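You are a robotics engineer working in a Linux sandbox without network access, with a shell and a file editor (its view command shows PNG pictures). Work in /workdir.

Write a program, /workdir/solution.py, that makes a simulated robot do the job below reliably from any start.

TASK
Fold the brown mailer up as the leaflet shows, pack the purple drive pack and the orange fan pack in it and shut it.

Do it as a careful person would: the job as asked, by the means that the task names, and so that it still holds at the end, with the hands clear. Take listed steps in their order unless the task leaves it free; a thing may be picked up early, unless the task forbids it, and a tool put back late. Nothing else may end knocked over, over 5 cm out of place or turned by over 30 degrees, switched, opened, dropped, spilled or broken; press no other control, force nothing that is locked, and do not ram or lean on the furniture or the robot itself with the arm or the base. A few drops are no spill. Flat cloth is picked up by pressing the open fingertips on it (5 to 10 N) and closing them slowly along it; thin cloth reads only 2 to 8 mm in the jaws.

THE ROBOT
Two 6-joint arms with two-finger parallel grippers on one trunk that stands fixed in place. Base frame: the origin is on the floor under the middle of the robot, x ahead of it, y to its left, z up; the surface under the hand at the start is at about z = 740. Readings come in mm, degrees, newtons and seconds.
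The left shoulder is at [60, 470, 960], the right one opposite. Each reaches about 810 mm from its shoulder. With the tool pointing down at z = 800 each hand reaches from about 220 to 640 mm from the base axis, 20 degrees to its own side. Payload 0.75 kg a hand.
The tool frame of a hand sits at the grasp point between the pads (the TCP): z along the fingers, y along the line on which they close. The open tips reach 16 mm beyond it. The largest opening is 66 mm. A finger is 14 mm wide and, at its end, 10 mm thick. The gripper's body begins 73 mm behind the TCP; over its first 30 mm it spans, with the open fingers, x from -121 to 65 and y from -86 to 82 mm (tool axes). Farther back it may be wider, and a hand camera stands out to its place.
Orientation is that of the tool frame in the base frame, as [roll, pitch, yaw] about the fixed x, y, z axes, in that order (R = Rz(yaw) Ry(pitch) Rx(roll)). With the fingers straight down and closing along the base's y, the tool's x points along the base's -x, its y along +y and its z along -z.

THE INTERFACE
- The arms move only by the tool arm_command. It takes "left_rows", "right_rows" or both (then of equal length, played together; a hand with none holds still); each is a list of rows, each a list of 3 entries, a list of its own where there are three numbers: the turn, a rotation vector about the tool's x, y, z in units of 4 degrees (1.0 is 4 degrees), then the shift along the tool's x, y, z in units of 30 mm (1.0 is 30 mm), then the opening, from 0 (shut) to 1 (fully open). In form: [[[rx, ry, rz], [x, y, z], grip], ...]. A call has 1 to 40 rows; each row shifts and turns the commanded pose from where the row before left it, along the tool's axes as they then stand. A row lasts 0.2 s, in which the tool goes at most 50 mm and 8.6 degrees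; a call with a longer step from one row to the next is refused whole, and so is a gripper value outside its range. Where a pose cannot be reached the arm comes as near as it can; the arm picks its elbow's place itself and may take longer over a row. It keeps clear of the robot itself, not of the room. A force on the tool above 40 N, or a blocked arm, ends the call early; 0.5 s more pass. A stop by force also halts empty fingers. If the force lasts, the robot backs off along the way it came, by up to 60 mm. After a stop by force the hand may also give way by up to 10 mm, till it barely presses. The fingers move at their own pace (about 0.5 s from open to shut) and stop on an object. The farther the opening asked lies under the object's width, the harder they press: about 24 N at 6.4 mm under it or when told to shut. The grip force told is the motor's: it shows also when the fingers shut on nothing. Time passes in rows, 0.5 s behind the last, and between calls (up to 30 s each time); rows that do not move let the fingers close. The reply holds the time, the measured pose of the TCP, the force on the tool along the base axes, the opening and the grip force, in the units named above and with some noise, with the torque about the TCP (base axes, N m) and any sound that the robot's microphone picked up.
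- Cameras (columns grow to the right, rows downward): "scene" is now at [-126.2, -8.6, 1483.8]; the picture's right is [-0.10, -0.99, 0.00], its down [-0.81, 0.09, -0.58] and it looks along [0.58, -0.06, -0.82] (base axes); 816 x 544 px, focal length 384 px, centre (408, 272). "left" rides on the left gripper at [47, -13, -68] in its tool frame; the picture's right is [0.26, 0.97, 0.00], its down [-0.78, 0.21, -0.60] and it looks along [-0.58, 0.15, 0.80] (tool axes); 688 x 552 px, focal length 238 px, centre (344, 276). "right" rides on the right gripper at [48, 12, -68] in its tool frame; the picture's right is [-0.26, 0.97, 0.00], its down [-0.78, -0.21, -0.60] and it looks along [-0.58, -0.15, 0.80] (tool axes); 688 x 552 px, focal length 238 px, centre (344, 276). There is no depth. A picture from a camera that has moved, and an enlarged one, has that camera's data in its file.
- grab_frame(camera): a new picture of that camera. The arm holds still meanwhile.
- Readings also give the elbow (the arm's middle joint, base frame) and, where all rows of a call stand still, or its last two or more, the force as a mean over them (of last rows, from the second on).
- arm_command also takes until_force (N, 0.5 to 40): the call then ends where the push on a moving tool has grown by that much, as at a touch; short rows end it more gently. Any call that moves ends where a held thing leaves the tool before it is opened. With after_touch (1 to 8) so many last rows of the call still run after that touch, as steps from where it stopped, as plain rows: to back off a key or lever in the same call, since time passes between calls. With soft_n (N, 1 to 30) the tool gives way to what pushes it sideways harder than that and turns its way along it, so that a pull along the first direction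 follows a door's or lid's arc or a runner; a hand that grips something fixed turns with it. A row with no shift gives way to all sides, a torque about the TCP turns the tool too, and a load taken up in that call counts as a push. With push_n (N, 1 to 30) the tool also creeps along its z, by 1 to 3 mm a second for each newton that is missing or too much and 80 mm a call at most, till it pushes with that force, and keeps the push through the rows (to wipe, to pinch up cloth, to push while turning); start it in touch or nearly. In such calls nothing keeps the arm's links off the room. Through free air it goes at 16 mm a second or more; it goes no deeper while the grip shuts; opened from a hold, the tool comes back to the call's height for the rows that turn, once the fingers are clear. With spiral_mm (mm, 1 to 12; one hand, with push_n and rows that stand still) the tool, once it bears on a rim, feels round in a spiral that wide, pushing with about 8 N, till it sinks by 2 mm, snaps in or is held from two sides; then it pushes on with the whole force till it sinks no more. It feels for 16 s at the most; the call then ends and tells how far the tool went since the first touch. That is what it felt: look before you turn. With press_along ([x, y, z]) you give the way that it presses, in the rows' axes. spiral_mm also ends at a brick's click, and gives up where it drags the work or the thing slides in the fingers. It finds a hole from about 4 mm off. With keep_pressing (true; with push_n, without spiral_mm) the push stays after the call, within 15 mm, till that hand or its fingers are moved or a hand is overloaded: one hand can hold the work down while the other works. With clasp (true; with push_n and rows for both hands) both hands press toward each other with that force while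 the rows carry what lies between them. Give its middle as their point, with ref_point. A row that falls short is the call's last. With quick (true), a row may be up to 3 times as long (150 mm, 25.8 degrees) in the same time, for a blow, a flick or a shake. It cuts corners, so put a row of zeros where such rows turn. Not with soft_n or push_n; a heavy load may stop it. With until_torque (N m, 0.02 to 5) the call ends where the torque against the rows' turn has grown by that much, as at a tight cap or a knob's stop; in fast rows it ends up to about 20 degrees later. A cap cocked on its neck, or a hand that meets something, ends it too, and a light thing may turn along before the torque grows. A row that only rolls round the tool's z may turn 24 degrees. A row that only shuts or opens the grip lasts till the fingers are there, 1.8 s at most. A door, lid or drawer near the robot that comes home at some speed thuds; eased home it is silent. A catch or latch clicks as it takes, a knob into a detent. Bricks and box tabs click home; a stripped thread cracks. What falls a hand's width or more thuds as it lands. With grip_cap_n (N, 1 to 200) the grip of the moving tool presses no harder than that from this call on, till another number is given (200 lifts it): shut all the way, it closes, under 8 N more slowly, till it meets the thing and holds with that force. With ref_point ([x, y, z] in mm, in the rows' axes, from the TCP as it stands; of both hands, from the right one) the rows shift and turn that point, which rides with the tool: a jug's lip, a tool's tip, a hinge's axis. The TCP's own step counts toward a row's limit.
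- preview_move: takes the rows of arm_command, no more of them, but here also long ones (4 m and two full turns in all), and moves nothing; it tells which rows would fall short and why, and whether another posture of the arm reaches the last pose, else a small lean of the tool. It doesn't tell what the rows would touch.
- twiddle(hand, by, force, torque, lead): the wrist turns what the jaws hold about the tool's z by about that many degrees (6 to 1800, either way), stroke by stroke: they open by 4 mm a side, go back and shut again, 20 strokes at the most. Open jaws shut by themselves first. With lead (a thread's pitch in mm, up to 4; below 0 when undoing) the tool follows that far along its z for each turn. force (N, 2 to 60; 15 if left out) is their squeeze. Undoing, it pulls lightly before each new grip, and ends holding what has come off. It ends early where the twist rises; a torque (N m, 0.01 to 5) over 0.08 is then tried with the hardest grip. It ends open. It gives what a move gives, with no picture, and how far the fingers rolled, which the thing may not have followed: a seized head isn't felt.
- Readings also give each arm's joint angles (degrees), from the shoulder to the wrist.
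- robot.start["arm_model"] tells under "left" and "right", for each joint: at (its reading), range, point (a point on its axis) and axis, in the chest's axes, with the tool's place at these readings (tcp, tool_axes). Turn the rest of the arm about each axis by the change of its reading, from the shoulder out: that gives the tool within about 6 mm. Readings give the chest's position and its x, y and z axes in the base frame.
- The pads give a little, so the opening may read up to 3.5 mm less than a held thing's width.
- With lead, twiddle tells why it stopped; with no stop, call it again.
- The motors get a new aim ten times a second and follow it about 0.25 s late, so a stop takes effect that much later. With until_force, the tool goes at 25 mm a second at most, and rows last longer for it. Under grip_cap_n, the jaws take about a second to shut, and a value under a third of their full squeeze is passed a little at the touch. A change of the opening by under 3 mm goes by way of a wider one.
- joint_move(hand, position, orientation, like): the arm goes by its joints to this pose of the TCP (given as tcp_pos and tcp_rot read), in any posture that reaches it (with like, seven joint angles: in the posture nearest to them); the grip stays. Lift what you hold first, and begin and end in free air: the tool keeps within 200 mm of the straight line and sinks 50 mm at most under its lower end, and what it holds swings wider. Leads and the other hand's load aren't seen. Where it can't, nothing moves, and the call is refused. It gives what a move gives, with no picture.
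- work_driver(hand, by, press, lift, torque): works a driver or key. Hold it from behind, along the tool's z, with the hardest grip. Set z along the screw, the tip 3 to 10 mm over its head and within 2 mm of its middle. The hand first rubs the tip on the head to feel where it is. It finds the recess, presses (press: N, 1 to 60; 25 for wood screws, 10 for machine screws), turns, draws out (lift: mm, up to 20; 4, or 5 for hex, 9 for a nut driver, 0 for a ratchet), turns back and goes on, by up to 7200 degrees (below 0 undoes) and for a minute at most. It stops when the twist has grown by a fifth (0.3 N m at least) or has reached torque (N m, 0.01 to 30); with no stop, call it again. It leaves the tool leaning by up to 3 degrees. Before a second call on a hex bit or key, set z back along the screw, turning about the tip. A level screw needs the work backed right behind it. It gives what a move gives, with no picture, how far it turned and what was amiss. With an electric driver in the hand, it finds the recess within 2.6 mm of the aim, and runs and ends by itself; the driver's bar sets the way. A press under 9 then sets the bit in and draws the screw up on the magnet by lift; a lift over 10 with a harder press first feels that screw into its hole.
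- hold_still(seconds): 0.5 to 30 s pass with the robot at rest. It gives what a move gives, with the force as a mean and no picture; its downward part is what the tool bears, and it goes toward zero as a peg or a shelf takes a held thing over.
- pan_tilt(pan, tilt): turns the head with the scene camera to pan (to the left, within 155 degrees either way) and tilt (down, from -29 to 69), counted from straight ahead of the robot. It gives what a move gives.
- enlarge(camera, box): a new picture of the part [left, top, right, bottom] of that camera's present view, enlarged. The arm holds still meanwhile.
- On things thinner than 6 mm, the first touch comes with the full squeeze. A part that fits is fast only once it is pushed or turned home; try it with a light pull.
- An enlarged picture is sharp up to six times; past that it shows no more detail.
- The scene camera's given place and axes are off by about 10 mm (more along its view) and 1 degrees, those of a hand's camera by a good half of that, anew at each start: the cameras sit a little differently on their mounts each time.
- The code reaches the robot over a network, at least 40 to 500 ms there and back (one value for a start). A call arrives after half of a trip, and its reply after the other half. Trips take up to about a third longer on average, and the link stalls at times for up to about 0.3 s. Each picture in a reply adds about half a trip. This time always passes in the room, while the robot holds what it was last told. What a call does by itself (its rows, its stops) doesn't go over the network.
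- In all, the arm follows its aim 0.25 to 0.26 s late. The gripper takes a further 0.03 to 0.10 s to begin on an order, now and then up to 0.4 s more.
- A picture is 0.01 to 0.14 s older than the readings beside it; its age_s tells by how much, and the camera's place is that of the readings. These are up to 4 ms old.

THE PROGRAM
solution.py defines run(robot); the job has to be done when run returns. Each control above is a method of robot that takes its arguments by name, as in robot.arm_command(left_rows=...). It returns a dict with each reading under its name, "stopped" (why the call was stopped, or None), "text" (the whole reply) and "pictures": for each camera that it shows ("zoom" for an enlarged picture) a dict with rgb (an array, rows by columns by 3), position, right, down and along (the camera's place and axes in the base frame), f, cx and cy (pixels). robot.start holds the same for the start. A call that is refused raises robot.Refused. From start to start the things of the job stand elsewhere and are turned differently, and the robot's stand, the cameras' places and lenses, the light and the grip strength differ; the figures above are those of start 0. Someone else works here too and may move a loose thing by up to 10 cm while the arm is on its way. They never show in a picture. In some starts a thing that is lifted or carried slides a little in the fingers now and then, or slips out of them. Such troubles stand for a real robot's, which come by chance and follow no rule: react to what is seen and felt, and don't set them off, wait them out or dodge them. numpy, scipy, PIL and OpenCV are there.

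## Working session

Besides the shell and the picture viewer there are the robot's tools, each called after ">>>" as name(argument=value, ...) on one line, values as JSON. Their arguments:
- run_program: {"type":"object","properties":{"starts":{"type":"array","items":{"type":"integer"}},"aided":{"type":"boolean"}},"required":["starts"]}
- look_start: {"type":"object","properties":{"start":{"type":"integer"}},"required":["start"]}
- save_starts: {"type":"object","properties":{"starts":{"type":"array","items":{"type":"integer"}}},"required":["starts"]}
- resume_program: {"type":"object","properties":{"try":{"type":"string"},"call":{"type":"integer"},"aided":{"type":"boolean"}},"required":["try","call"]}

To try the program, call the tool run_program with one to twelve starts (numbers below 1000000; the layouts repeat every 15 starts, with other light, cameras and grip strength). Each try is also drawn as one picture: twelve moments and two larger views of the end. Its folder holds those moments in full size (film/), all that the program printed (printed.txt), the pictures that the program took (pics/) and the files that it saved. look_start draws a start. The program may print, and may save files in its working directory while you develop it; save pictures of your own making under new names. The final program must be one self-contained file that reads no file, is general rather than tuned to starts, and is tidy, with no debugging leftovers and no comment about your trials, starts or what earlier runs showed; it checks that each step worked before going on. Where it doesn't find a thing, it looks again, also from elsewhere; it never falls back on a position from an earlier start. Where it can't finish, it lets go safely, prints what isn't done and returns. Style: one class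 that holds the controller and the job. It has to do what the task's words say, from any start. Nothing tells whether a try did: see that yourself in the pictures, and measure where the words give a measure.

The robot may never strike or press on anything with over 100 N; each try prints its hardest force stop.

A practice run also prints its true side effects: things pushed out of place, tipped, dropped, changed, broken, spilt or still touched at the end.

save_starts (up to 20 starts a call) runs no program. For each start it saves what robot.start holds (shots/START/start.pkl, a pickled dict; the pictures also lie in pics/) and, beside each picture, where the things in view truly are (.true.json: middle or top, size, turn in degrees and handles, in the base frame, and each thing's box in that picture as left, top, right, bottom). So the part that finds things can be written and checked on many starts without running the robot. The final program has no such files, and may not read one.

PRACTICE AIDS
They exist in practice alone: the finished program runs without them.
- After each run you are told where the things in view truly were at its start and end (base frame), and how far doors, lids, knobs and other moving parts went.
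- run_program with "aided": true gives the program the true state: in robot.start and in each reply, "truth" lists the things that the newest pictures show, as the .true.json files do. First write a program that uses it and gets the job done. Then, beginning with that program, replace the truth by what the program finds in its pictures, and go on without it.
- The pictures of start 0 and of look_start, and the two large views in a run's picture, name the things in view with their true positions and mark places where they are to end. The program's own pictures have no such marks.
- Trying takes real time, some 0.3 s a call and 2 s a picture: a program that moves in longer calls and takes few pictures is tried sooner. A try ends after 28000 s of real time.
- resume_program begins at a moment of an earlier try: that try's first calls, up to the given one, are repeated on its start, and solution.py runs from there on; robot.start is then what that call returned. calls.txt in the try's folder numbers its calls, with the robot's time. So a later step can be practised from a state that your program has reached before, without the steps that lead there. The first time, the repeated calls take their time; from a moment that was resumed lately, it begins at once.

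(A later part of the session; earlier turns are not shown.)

```bash
cd /workdir; ls; ls src dev; wc -l src/*; cat /tmp/job.py
```

```text
dev
pics
runs
shots
solution.py
src
start0
dev:
collect.py
dry.py
geo.py
harness.py
id.py
kin.py
last.sh
lay.py
layouts.txt
lib0.py
lib1.py
mk.sh
mk2.sh
mont.py
off.py
rect.py
t1.py
t2.py
t3.py
t4.py
t5.py
t6.py
t7.py

src:
a_head.py
b_kin.py
c_model.py
d_vision.py
e_find.py
f_move.py
g_job.py
h_fold.py
  106 src/a_head.py
   37 src/b_kin.py
   71 src/c_model.py
  188 src/d_vision.py
   90 src/e_find.py
  168 src/f_move.py
   23 src/g_job.py
  116 src/h_fold.py
  799 total
def job(j):
    r=j.robot.preview_move(left_rows=[[[0,0,0],[0,0,0],.6]]); log(r['text'],[k for k in r],j.sent['left'][0],j.read_pose('left')[0])
    r=j.robot.preview_move(left_rows=[[[0,0,0],[0,0,-30],.6]]); log(r['text']); Dev.n+=2
    j.verbose=False
    def look(): j.doubt(POSE,(5,5,2.5)); j.look('scene')
    for h,o in (('right','left'),('left','right')):
        j.hold_lid(o); look(); j.fold_ear(h,'back'); j.verbose=True; j.fold_ear(h,'front',136); j.verbose=False; j.park(h); look()
        if h=='right': j.free_lid(o); j.park(o); look()
    j.mark('ears')
    j.go(o,j.on_wing(o,90,-22,0,0,10,v=68),pace=3)
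    j.roll_side(h); j.mark('near'); j.verbose=True
    at=lambda *a: j.astride(h,*a)
    def test(n):
        j.go(h,at(81,40,0,19),least=3); log('tried',n)
        if j.A.get('left top',0)+j.A.get('left inner',0)>172: 
            j.go(h,(vec(0,90,90),)); j.park(h); j.zoom((0,60,50),120); j.mark('side1'); return True
    j.go(h,at(94.5,26,0,0),least=4)
    if test('A'): return
    for w in (4,2.5):
        j.go(h,at(93.5-w/2,40,0,w),least=5); j.go(h,at(93.5-w/2,25,0,w)+(-w*0*Z-20*Z,),pace=2)
        j.go(h,(None,None,None,0*Z),least=2)
        if test(w): return
```

```bash
cd /workdir; cat src/a_head.py src/f_move.py src/h_fold.py
```

```text
"""Fold a roll-end mailer from its flat blank, pack two packs in it and shut it.

Places are in the mailer's frame unless said otherwise: the origin lies on the table under the middle of its
floor, u points to the lid, v to the left and z up. A hand's place is that of its fingertips. Units: mm, degrees, N.
"""
import cv2
import numpy as np
from scipy.spatial.transform import Rotation

HANDS = ('left', 'right')
SIDE = {'left': 1, 'right': -1}
OTHER = {'left': 'right', 'right': 'left'}
TABLE = 740.0
TIP = 16.0
JAWS = 66.0
U, V, Z = np.eye(3)

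# Joints from the shoulder out: limits, and how far the motors' aim must lead for weight, friction and each N m.
# The second rows count for each metre that the wrist stands out from the shoulder.
LOW = np.array([-174, -103, 3, -174, -104, -174.0])
HIGH = np.array([174, 69, 177, 174, 125, 174.0])
SAG = np.array([[0, 0, -0.38, 0, 0, 0], [0, -2.9, 0, 0, 0, 0]])
FRICTION = np.array([[0.18, 0.47, 0.45, 0.2, 0.28, 0.22], [0, 1.3, 0, 0, 0, 0]])
GIVE = np.array([0.2, 0.28, 0.23, 1.1, 0.5, 1.1])

# Where each unknown lies in the estimator's state.
POSE, FOLDS, HEAD = slice(0, 3), slice(3, 19), slice(19, 25)
OFFSET = {'left': slice(25, 31), 'right': slice(31, 37)}
PLAY = {'left': slice(37, 43), 'right': slice(43, 49)}
MOUNT = {'left': slice(49, 55), 'right': slice(55, 61)}


def vec(*values):
    return np.array(values, float)


def sin(a):
    return np.sin(np.radians(a))


def cos(a):
    return np.cos(np.radians(a))


def turn(axis, angle=None):
    """Rotation about an axis, or by a rotation vector."""
    return Rotation.from_rotvec(np.multiply(axis, 1.0 if angle is None else angle), degrees=True).as_matrix()


def rotvec(rotation):
    return Rotation.from_matrix(rotation).as_rotvec(degrees=True)


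def down(azimuth, tilt, roll=0):
    """Fingers down, their tips swung toward the azimuth; at roll 0 they close level, with the camera below."""
    return turn(Z, azimuth) @ turn(V, 180 - tilt) @ turn(Z, roll)


def across(hand, lean, tilt):
    """Fingers down and closing along v, with the hand leaning out to its side and tilted toward the robot."""
    return turn(U, -SIDE[hand] * lean) @ down(0, tilt, 180)


def blank():
    """The panels as they lie flat: parent, the way that each points, and its outline from hinge end to hinge end."""
    def both(half):
        return half + [(u, -v) for u, v in half[::-1]]

    panels = {
        'floor': (None, U, both([(-48.5, 95.7), (48.5, 95.7)])),
        'front': ('floor', -U, both([(-48.5, 93.5), (-104.3, 93.5), (-104.3, 11), (-96.5, 7.8), (-93.3, 0.1)])),
        'back': ('floor', U, both([(48.5, 93.5), (104.4, 93.5)])),
        'lid': ('back', U, both([(104.4, 87.5), (199.1, 87.5)])),
        'tuck': ('lid', U, both([(199.1, 83), (229, 83), (237.3, 81.4), (244.2, 76.8), (248.7, 69.8), (250.3, 61.5)]))}
    ear = [(50.3, 93.5), (50.3, 133.8), (54, 137.3), (86, 137.3), (101, 112.2), (102.8, 93.5)]
    for hand, s in SIDE.items():
        for name, parent, outline in (
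                ('front ear', 'front', [(-u, v) for u, v in ear]),
                ('back ear', 'back', ear),
                ('outer', 'floor', [(-49.1, 95.7), (-49.1, 151.7), (49.1, 151.7), (49.1, 95.7)]),
                ('top', hand + ' outer', [(-46.2, 151.7), (-46, 156.4), (46, 156.4), (46.2, 151.7)]),
                ('inner', hand + ' top', [(-46, 156.4), (-43.1, 210.4), (-10, 210.4), (-8.5, 212.3), (8.5, 212.3),
                                          (10, 210.4), (43.1, 210.4), (46, 156.4)]),
                ('wing', 'lid', [(106, 87.5), (109, 98.5), (116, 110), (127, 121.3), (146, 134.4), (177.5, 134.4),
                                 (194, 87.5)])):
            panels[f'{hand} {name}'] = (parent, s * V, [(u, s * v) for u, v in outline])
    return panels


class Failed(Exception):
    """A step that did not work."""


class MailerJob:
    """Sees, moves and does the job."""

    def __init__(self, robot):
        self.robot = robot
        self.reading = dict(robot.start)
        self.random = np.random.default_rng(0)
        self.sent, self.aim, self.load, self.grip = {}, {}, {}, {}
        self.build_model()
        self.start_estimate()
        self.take_readings()
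        for hand in HANDS:
            self.grip[hand] = min(self.reading[hand + '_gripper_width'], JAWS)

    # ---------------------------------------------------------------- moving

    def call(self, name, **arguments):
        reply = getattr(self.robot, name)(**arguments)
        self.reading.update(reply)
        return reply

    def take_readings(self):
        """Both hands aim at where they stand, as they do after a stop."""
        for hand in HANDS:
            self.sent[hand], self.aim[hand], self.load[hand] = self.read_pose(hand), self.joints(hand), np.zeros(3)

    def led(self, hand, q, sliding, push):
        """Where the motors must aim to bring the soft joints to q against weight, friction and a push."""
        p, R, points, axes = self.forward(hand, q)
        stretch = vec(1, np.linalg.norm((points[4] - points[0])[:2]) / 1000)
        torques = np.cross(axes, p + TIP * R[:, 2] - points) @ push / 1000
        return q + stretch @ SAG + stretch @ FRICTION * sliding + GIVE * torques

    def settle(self, hand):
        """A move by the joints on the spot, in free air: after it the commanded pose is known exactly."""
        q = self.led(hand, self.aim[hand], 0, np.zeros(3))
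        p, R = self.sent[hand] = self.forward(hand, q)[:2]
        self.call('joint_move', hand=hand, position=list(p), like=list(np.insert(q, 2, 0)),
                  orientation=list(Rotation.from_matrix(R).as_euler('xyz', degrees=True)))

    def frame(self):
        return vec(*self.x[:2], TABLE), turn(Z, self.x[2])

    def error(self, hand):
        return self.x[OFFSET[hand]] + self.x[PLAY[hand]]

    def pose_at(self, hand, q):
        """The fingertips' true place and axes at these joint readings."""
        origin, axes = self.frame()
        p, R = self.forward(hand, q + self.error(hand))[:2]
        return (p + TIP * R[:, 2] - origin) @ axes, axes.T @ R

    def tip(self, hand):
        return self.pose_at(hand, self.joints(hand))[0]

    def aimed(self, hand):
        return self.pose_at(hand, self.aim[hand])

    def solve(self, hand, p, R):
        """The joint readings that put the fingertips there, or None."""
        origin, axes = self.frame()
        q = self.inverse(hand, origin + axes @ (p - TIP * R[:, 2]), axes @ R)
        if q is not None and (q - self.error(hand) > LOW).all() and (q - self.error(hand) < HIGH).all():
            return q - self.error(hand)
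        return None

    @staticmethod
    def body(hand, grip):
        """The hand as boxes in its tool frame: lower and upper corners."""
        y, w = -13 * SIDE[hand], grip / 2
        boxes = [(-22, 27, -80, 80, -98, -73), (-42, 18, -23, 23, -135, -95), (-121, -70, -22, 22, -138, -95),
                 (-75, -40, -22, 22, -135, -112), (25, 64, y - 13, y + 13, -92, -68), (-30, 30, -30, 30, -230, -135)]
        for x, y, low, high in ((8, 11, -2, 16), (14, 16, -20, -2), (21, 22, -38, -20), (28, 27, -73, -38)):
            boxes += [(-x, x, w, w + y, low, high), (-x, x, -w - y, -w, low, high)]
        return vec(*boxes)[:, ::2], vec(*boxes)[:, 1::2]

    def body_points(self, hand, grip):
        low, high = self.body(hand, grip)
        grid = np.mgrid[0:1:3j, 0:1:7j, 0:1:3j].reshape(3, -1).T
        return (low[:, None] + grid * (high - low)[:, None]).reshape(-1, 3)

    def clearance(self, joints, grips):
        """The gap between the two hands."""
        poses = {hand: self.forward(hand, joints[hand] + self.error(hand))[:2] for hand in HANDS}
        gap = np.inf
        if np.linalg.norm(poses['left'][0] - poses['right'][0]) < 400:
            for hand, other in OTHER.items():
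                points = self.body_points(hand, grips[hand]) @ poses[hand][1].T + poses[hand][0]
                points = (points - poses[other][0]) @ poses[other][1]
                low, high = self.body(other, grips[other])
                outside = np.maximum(0, np.maximum(low[:, None] - points, points - high[:, None]))
                gap = min(gap, np.linalg.norm(outside, axis=2).min())
        return gap

    def move(self, paths, pace=20.0, least=1):
        """Takes each hand through its list of (place, axes, opening, push); what is None or left out stays."""
        axes = self.frame()[1]
        now = {hand: [*self.aimed(hand), self.grip[hand], self.load[hand] @ axes] for hand in paths}
        tracks = {hand: [] for hand in paths}
        for k in range(max(map(len, paths.values()))):
            goals, count = {}, least
            for hand, path in paths.items():
                given = (*path[min(k, len(path) - 1)], None, None, None)
                goals[hand] = [old if new is None else np.array(new, float) for old, new in zip(now[hand], given)]
                count = max(count, np.linalg.norm(goals[hand][0] - now[hand][0]) / pace,
                            np.linalg.norm(rotvec(now[hand][1].T @ goals[hand][1])) / min(6.5, 2 + pace / 2))
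            count = int(np.ceil(count))
            for hand, (p, R, grip, push) in goals.items():
                p0, R0, grip0, push0 = now[hand]
                for t in np.arange(1, count + 1) / count:
                    q = self.solve(hand, p0 + t * (p - p0), R0 @ turn(t * rotvec(R0.T @ R)))
                    if q is None:
                        raise Failed(f'the {hand} hand cannot reach {np.round(p)}')
                    tracks[hand].append((q, grip0 + t * (grip - grip0), axes @ (push0 + t * (push - push0))))
            now = goals
        self.play(tracks)

    def go(self, hand, *path, pace=20.0, least=1):
        self.move({hand: path}, pace, least)

    def play(self, tracks):
        """Sends tracks of (joints, opening, push)."""
        steps = len(next(iter(tracks.values())))
        gap = self.clearance(self.aim, self.grip)
        for k in range(steps):
            joints = {**self.aim, **{hand: track[k][0] for hand, track in tracks.items()}}
            if self.clearance(joints, {**self.grip, **{hand: track[k][1] for hand, track in tracks.items()}}) < min(2, gap):
                raise Failed('the hands would meet')
        rows = {hand + '_rows': [] for hand in tracks}
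        for hand, track in tracks.items():
            trailing = self.joints(hand)
            for k, (q, grip, push) in enumerate(track + 3 * track[-1:]):
                sliding = np.clip((q - trailing) / 0.02, -1, 1) * (k < steps + 2)
                trailing = trailing + 0.4 * (q - trailing)
                p, R = self.forward(hand, self.led(hand, q, sliding, push))[:2]
                p0, R0 = self.sent[hand]
                spin, shift = rotvec(R0.T @ R), (p - p0) @ R0
                spin *= 8.5 / max(np.linalg.norm(spin), 8.5)
                shift *= 49 / max(np.linalg.norm(shift), 49)
                rows[hand + '_rows'].append([list(spin / 4), list(shift / 30), float(np.clip(grip / JAWS, 0, 1))])
                self.sent[hand] = p0 + R0 @ shift, R0 @ turn(spin)
            self.aim[hand], self.grip[hand], self.load[hand] = track[-1]
        for k in range(0, steps + 3, 40):
            stopped = self.call('arm_command', **{name: part[k:k + 40] for name, part in rows.items()})['stopped']
            if stopped:
                self.take_readings()
                if 'left the tool' in stopped:
                    return self.play({hand: track[-1:] * 2 for hand, track in tracks.items()})
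                raise Failed(f'a hand was stopped ({stopped})')

    def let_up(self, hand):
        """Takes the push off before the fingertips move, so that they drag nothing along."""
        self.go(hand, (None, None, None, 2 * Z), (self.aimed(hand)[0] + 6 * Z, None, None, 0 * Z), least=3)
        self.doubt(POSE, (3, 3, 1))

    def travel(self, hand, p, R, grip=None, over=120):
        """Up to a height, across by the joints, and down to a pose."""
        p, (p0, R0) = vec(*p), self.aimed(hand)
        grip = self.grip[hand] if grip is None else grip
        ends = [self.solve(hand, place + max(0, over - place[2]) * Z, axes) for place, axes in ((p0, R0), (p, R))]
        if ends[0] is None or ends[1] is None:
            raise Failed(f'the {hand} hand cannot reach {np.round(p)}')
        if self.load[hand].any():
            self.let_up(hand)
        if p0[2] < over:
            self.go(hand, (vec(*p0[:2], over),), pace=30)
        first, last = (self.pose_at(hand, q)[0] for q in ends)
        count = int(max(np.abs(ends[1] - ends[0]).sum() / 9, np.abs(ends[1] - ends[0]).max() / 6, np.linalg.norm(last - first) / 35)) + 2
        track = []
        for t in np.arange(1, count + 1) / count:
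            q = ends[0] + t * (ends[1] - ends[0])
            straight = self.solve(hand, first + t * (last - first), self.pose_at(hand, q)[1])
            track.append((q if straight is None else straight, grip, np.zeros(3)))
        self.play({hand: track})
        if p[2] < over:
            self.go(hand, (p,), pace=25)

    def park(self, hand, over=120):
        """Out of the head camera's way, beside the work."""
        origin, axes = self.frame()
        self.travel(hand, (vec(330, 390 * SIDE[hand], 980) - origin) @ axes, axes.T @ down(0, 0), over=over)

    # ---------------------------------------------------------------- folding

    def set_down(self, hand, place, R, force, grip=0, surface=2, over=120):
        """Puts the fingertips on the card or the table and leaves them pressing there."""
        p = vec(*place[:2], surface + 7 * abs(R[2, 0]) + (grip / 2 + 10) * abs(R[2, 1]))
        self.travel(hand, p + 25 * Z, R, grip, over)
        self.look(hand)
        self.go(hand, (p + 10 * Z, R), (p + 1.5 * Z,), pace=5)
        self.go(hand, (p, None, None, -force * Z), least=3)

    def pry(self, hand, hinge, out, radius, upright, start, tilt):
        """Raises a flat panel by pressing the back of a finger on its edge and following that edge up and inward.

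        The hand leans outward by start at first and by tilt at the end. Returns a function that gives the pose
        with the finger's leading corner at an angle and a distance from the hinge.
        """
        def pose(angle, distance, lean=tilt, push=0.0, press=0.0):
            swing = turn(np.cross(Z, out), lean)
            corner = vec(*hinge, 0) + distance * (out * cos(angle) + Z * sin(angle))
            return corner + swing @ (10 * out + 7 * abs(upright[2, 0]) * Z), swing @ upright, None, -push * out - press * Z

        self.set_down(hand, *pose(0, radius + 6, start)[:2], 4, surface=0, over=90)
        self.go(hand, pose(0, radius, start, 6, 3), pace=1.5)
        self.go(hand, pose(4, radius, start, 6, -2), *[pose(a, radius, start, 6 * cos(a)) for a in (11, 18, 25)],
                pose(35, radius, 0.6 * start, 4), pose(45, radius - 1, 0, 3), pose(56, radius - 5, tilt, 1.5), pace=4)
        return pose

    def raise_front(self, hand):
        s = SIDE[hand]
        self.set_down(OTHER[hand], (40, 0), down(90 * s, 42), 15)
        pose = self.pry(hand, (-48.5, 30 * s), -U, 55.8, down(-90 * s, 8), -20, 5)
        self.go(hand, pose(70, 45), pose(90, 42), pace=4)
        self.go(hand, *[pose(a, 42, 10) for a in (105, 120, 135, 148, 160)], pace=5)
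        self.call('hold_still', seconds=20)
        self.go(hand, *[pose(a, 42, 5) for a in (145, 130, 110, 90, 70)], pace=8)
        self.expect({'front': 88})

    def on_wing(self, hand, back, lid, wing=0, grip=0, press=0, v=110):
        """The pose in which a hand pinches its wing, or the lid through it, from the side."""
        s = SIDE[hand]
        R, t = self.panel(hand + ' wing', {'back': back, 'lid': lid, hand + ' wing': wing})
        return R @ vec(158, v * s, 1) + t, R @ down(-90 * s, 90, -90 * s), grip, -press * Z

    def hold_lid(self, hand):
        """Pinches the standing lid from the side, sets the back wall upright and presses the mailer down by it."""
        back, lid = self.angle('back'), self.angle('lid')
        self.travel(hand, *self.on_wing(hand, back, lid, v=165)[:2], 40, over=130)
        self.look(hand)
        back, lid = self.angle('back'), self.angle('lid')
        self.go(hand, self.on_wing(hand, back, lid, 0, 40, v=150), self.on_wing(hand, back, lid, 0, 30, v=68), pace=12)
        self.go(hand, self.on_wing(hand, back, lid, 0, 0, v=68), least=4)
        self.go(hand, self.on_wing(hand, back, lid, 0, 0, 4, v=68), self.on_wing(hand, 90, -22, 0, 0, 10, v=68), pace=4, least=2)
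        self.expect({'back': 90, 'lid': -22}, 3)

    def free_lid(self, hand):
        self.go(hand, self.on_wing(hand, 88, -15, 0, 0, v=68), least=3)
        self.go(hand, self.on_wing(hand, 88, -15, 0, 40, v=68), least=3)
        self.go(hand, self.on_wing(hand, 88, -15, 0, 40, v=165))

    def fold_ear(self, hand, wall, reach=130, seconds=10):
        """Sweeps an ear round with a leaning finger, low down so that its wall is not bent."""
        s, out = SIDE[hand], (-1 if wall == 'front' else 1)

        def pose(angle, radius=33, height=13):
            p = vec(out * (48.5 - radius * sin(angle)), s * (93.5 + radius * cos(angle)), height)
            if wall == 'back':
                return p, down(s * np.interp(angle, (30, 120), (-90, -68)), 42), 0
            opening = np.interp(angle, (15, 70, 100, 140), (0, 42, 42, 26))
            return p - U * (opening / 2 + min(opening, 5)), down(-90 * s, 42), opening

        p, R, _ = pose(-40, 42)
        self.travel(hand, p + vec(0, 35 * s, 45), R, 0, over=100)
        self.look(hand)
        self.go(hand, (p,), pace=10)
        self.go(hand, *[pose(a) for a in np.linspace(-20, reach, 11)], pace=5)
        self.call('hold_still', seconds=seconds)
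        self.go(hand, *[pose(a) for a in np.linspace(reach, 50, 6)], pose(45, 45, 25), pose(30, 70, 60), pace=8)
        self.expect({f'{hand} {wall} ear': 85}, 10)

    def raise_back(self, hand):
        """Raises the back wall by the lid's wing, and over-bends it by pressing down on it."""
        s, other = SIDE[hand], OTHER[hand]
        self.set_down(other, (155, -10 * s), down(55 * s, 42), 15)
        pose = self.pry(hand, (155, 87.5 * s), s * V, 46.9, down(0, 20), -12, 10)
        self.go(hand, pose(45, 44, 10), (vec(158, 150 * s, 30),), pace=6)
        self.expect({hand + ' wing': 28})
        R = self.on_wing(hand, 0, 0, 45)[1]
        self.go(hand, (vec(158, 140 * s, 32), R, 36))
        self.go(hand, (vec(158, 114 * s, 21), R, 24), self.on_wing(hand, 0, 0, 45, 18), pace=5)
        self.go(hand, self.on_wing(hand, 0, 0, 45), least=4)
        self.expect({hand + ' wing': 45})
        self.set_down(other, (-5, -30 * s), across(other, 20, 12), 15)
        self.go(hand, *[self.on_wing(hand, a, 0, 45 - a / 2) for a in range(10, 91, 10)], pace=8)
        self.go(hand, self.on_wing(hand, 90, 0, 0, 0, 5), least=2)
        self.park(other)
        self.go(hand, *[self.on_wing(hand, 90 + a, -0.8 * a, -0.38 * a, 0, 5 - a / 20) for a in range(10, 61, 10)], pace=5)
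        self.call('hold_still', seconds=20)
        self.go(hand, *[self.on_wing(hand, *folds) for folds in ((135, -36, -14), (115, -28, -7), (100, -22), (88, -20))], pace=8)
        self.go(hand, self.on_wing(hand, 88, -20, 0, 40), least=4)
        self.go(hand, self.on_wing(hand, 88, -20, 0, 40, v=165))
        self.expect({'back': 86, 'lid': -20, hand + ' wing': 0})

    def astride(self, hand, v, z, lean, opening):
        """The pose over a side wall in which the inner fingertip's pad is at v and z."""
        s = SIDE[hand]
        return (vec(0, s * (v + opening / 2 * cos(lean)), z - opening / 2 * sin(lean)),
                turn(Z, 0.8 * s * max(lean - 8, 0)) @ across(hand, lean, 5), opening)

    def roll_side(self, hand):
        """The inner finger raises the side wall and rolls it over the ears, while the outer finger backs it."""
        s = SIDE[hand]
        self.pry(hand, (0, 156.4 * s), s * V, 55.9, down(0, 8, 180), -15, 5)
        self.go(hand, *[self.astride(hand, *step) for step in (
            (170, 62, 10, 0), (145, 79, 15, 10), (115, 88, 20, 40), (92, 88, 20, 66), (76, 80, 20, 66), (66, 68, 20, 62),
            (62, 57, 19, 46), (66, 42, 12, 33), (76, 31, 5, 22))], pace=5)
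```

>>> resume_program(try="037_start10", call=90, aided=true)

```text
start 10: the program ran to its end; ended at 555 s after 80 calls; force stops 0; side effects: return box lid is still touched; return box right dust is still touched; return box left inner is still touched; picture: runs/038_start10/film.png
truly, at the start (base frame, mm): brown mailer middle [392.0, 6.0, 741.0], turned -96.0 degrees; purple drive pack middle [620.0, 278.0, 748.0], turned 66.0 degrees; brown mailer inside top [396.0, 6.0, 742.0], turned -96.0 degrees; orange fan pack middle [399.0, -386.0, 748.0], turned 79.0 degrees; brown mailer right front ear middle [306.0, -100.0, 741.0], turned to -0.0 degrees (shut 90.0, open 0.0); brown mailer right wall top middle [376.0, -147.0, 741.0], turned to -0.0 degrees (shut 90.0, open 0.0); brown mailer right inner wall middle [373.0, -177.0, 741.0], turned to -0.0 degrees (shut 90.0, open 0.0); brown mailer right outer wall middle [379.0, -117.0, 741.0], turned to -0.0 degrees (shut 90.0, open 0.0); brown mailer right back ear middle [455.0, -115.0, 741.0], turned to 0.0 degrees (shut 90.0, open 0.0); brown mailer front wall middle [316.0, 14.0, 741.0], turned to 0.0 degrees (shut 90.0, open 0.0); brown mailer back wall middle [468.0, -2.0, 741.0], turned to -0.0 degrees (shut 90.0, open 0.0); brown mailer right lid wing middle [533.0, -117.0, 741.0], turned to 0.0 degrees (shut 90.0, open 0.0); brown mailer lid middle [543.0, -10.0, 741.0], turned to -0.0 degrees (shut 90.0, open 0.0); brown mailer left front ear middle [330.0, 128.0, 741.0], turned to -0.0 degrees (shut 90.0, open 0.0); brown mailer left outer wall middle [405.0, 130.0, 741.0], turned to -0.0 degrees (shut 90.0, open 0.0); black adapter pack middle [603.0, -237.0, 748.0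], turned -55.0 degrees
truly, at the end (base frame, mm): brown mailer middle [402.0, 3.0, 741.0], turned -96.0 degrees; purple drive pack middle [620.0, 278.0, 748.0], turned 66.0 degrees; brown mailer inside top [406.0, 2.0, 742.0], turned -96.0 degrees; orange fan pack middle [399.0, -386.0, 748.0], turned 79.0 degrees; brown mailer left wall top middle [412.0, 98.0, 797.0], turned to 81.5 degrees (shut 90.0, open 0.0); brown mailer right lid wing middle [463.0, -112.0, 841.0], turned to -0.0 degrees (shut 90.0, open 0.0); brown mailer left inner wall middle [410.0, 79.0, 776.0], turned to 63.1 degrees (shut 90.0, open 0.0); brown mailer left outer wall middle [412.0, 99.0, 769.0], turned to 87.9 degrees (shut 90.0, open 0.0); brown mailer left front ear middle [382.0, 99.0, 769.0], turned to 89.1 degrees (shut 90.0, open 0.0); brown mailer left back ear middle [441.0, 93.0, 769.0], turned to 89.1 degrees (shut 90.0, open 0.0); brown mailer right back ear middle [422.0, -94.0, 769.0], turned to 88.3 degrees (shut 90.0, open 0.0); brown mailer left lid wing middle [486.0, 103.0, 841.0], turned to -0.1 degrees (shut 90.0, open 0.0); brown mailer lid middle [474.0, -5.0, 840.0], turned to -20.1 degrees (shut 90.0, open 0.0); brown mailer front wall middle [351.0, 8.0, 769.0], turned to 84.9 degrees (shut 90.0, open 0.0); brown mailer back wall middle [452.0, -2.0, 769.0], turned to 85.7 degrees (shut 90.0, open 0.0); brown mailer tuck flap middle [504.0, -8.0, 906.0], turned to 0.2 degrees (shut 90.0, open 0.0)
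truly, parts that move: brown mailer right front ear turns from 90 (shut) to 0 (open) degrees: -0 at the start, -27.7 to 146.7 on the way, 87.1 at the end; brown mailer right wall top turns from 90 (shut) to 0 (open) degrees: -0 at the start, -0 to 0.6 on the way, 0.5 at the end; brown mailer right inner wall turns from 90 (shut) to 0 (open) degrees: -0 at the start, -0 to 0.4 on the way, 0.3 at the end; brown mailer right outer wall turns from 90 (shut) to 0 (open) degrees: -0 at the start, -0 to 0.2 on the way, 0.1 at the end; brown mailer right back ear turns from 90 (shut) to 0 (open) degrees: 0 at the start, -1.1 to 150.9 on the way, 88.3 at the end; brown mailer front wall turns from 90 (shut) to 0 (open) degrees: 0 at the start, 0 to 149.7 on the way, 84.9 at the end; brown mailer back wall turns from 90 (shut) to 0 (open) degrees: -0 at the start, -0 to 144.9 on the way, 85.7 at the end; brown mailer right lid wing turns from 90 (shut) to 0 (open) degrees: 0 at the start, -1.3 to 0.8 on the way, -0 at the end
```

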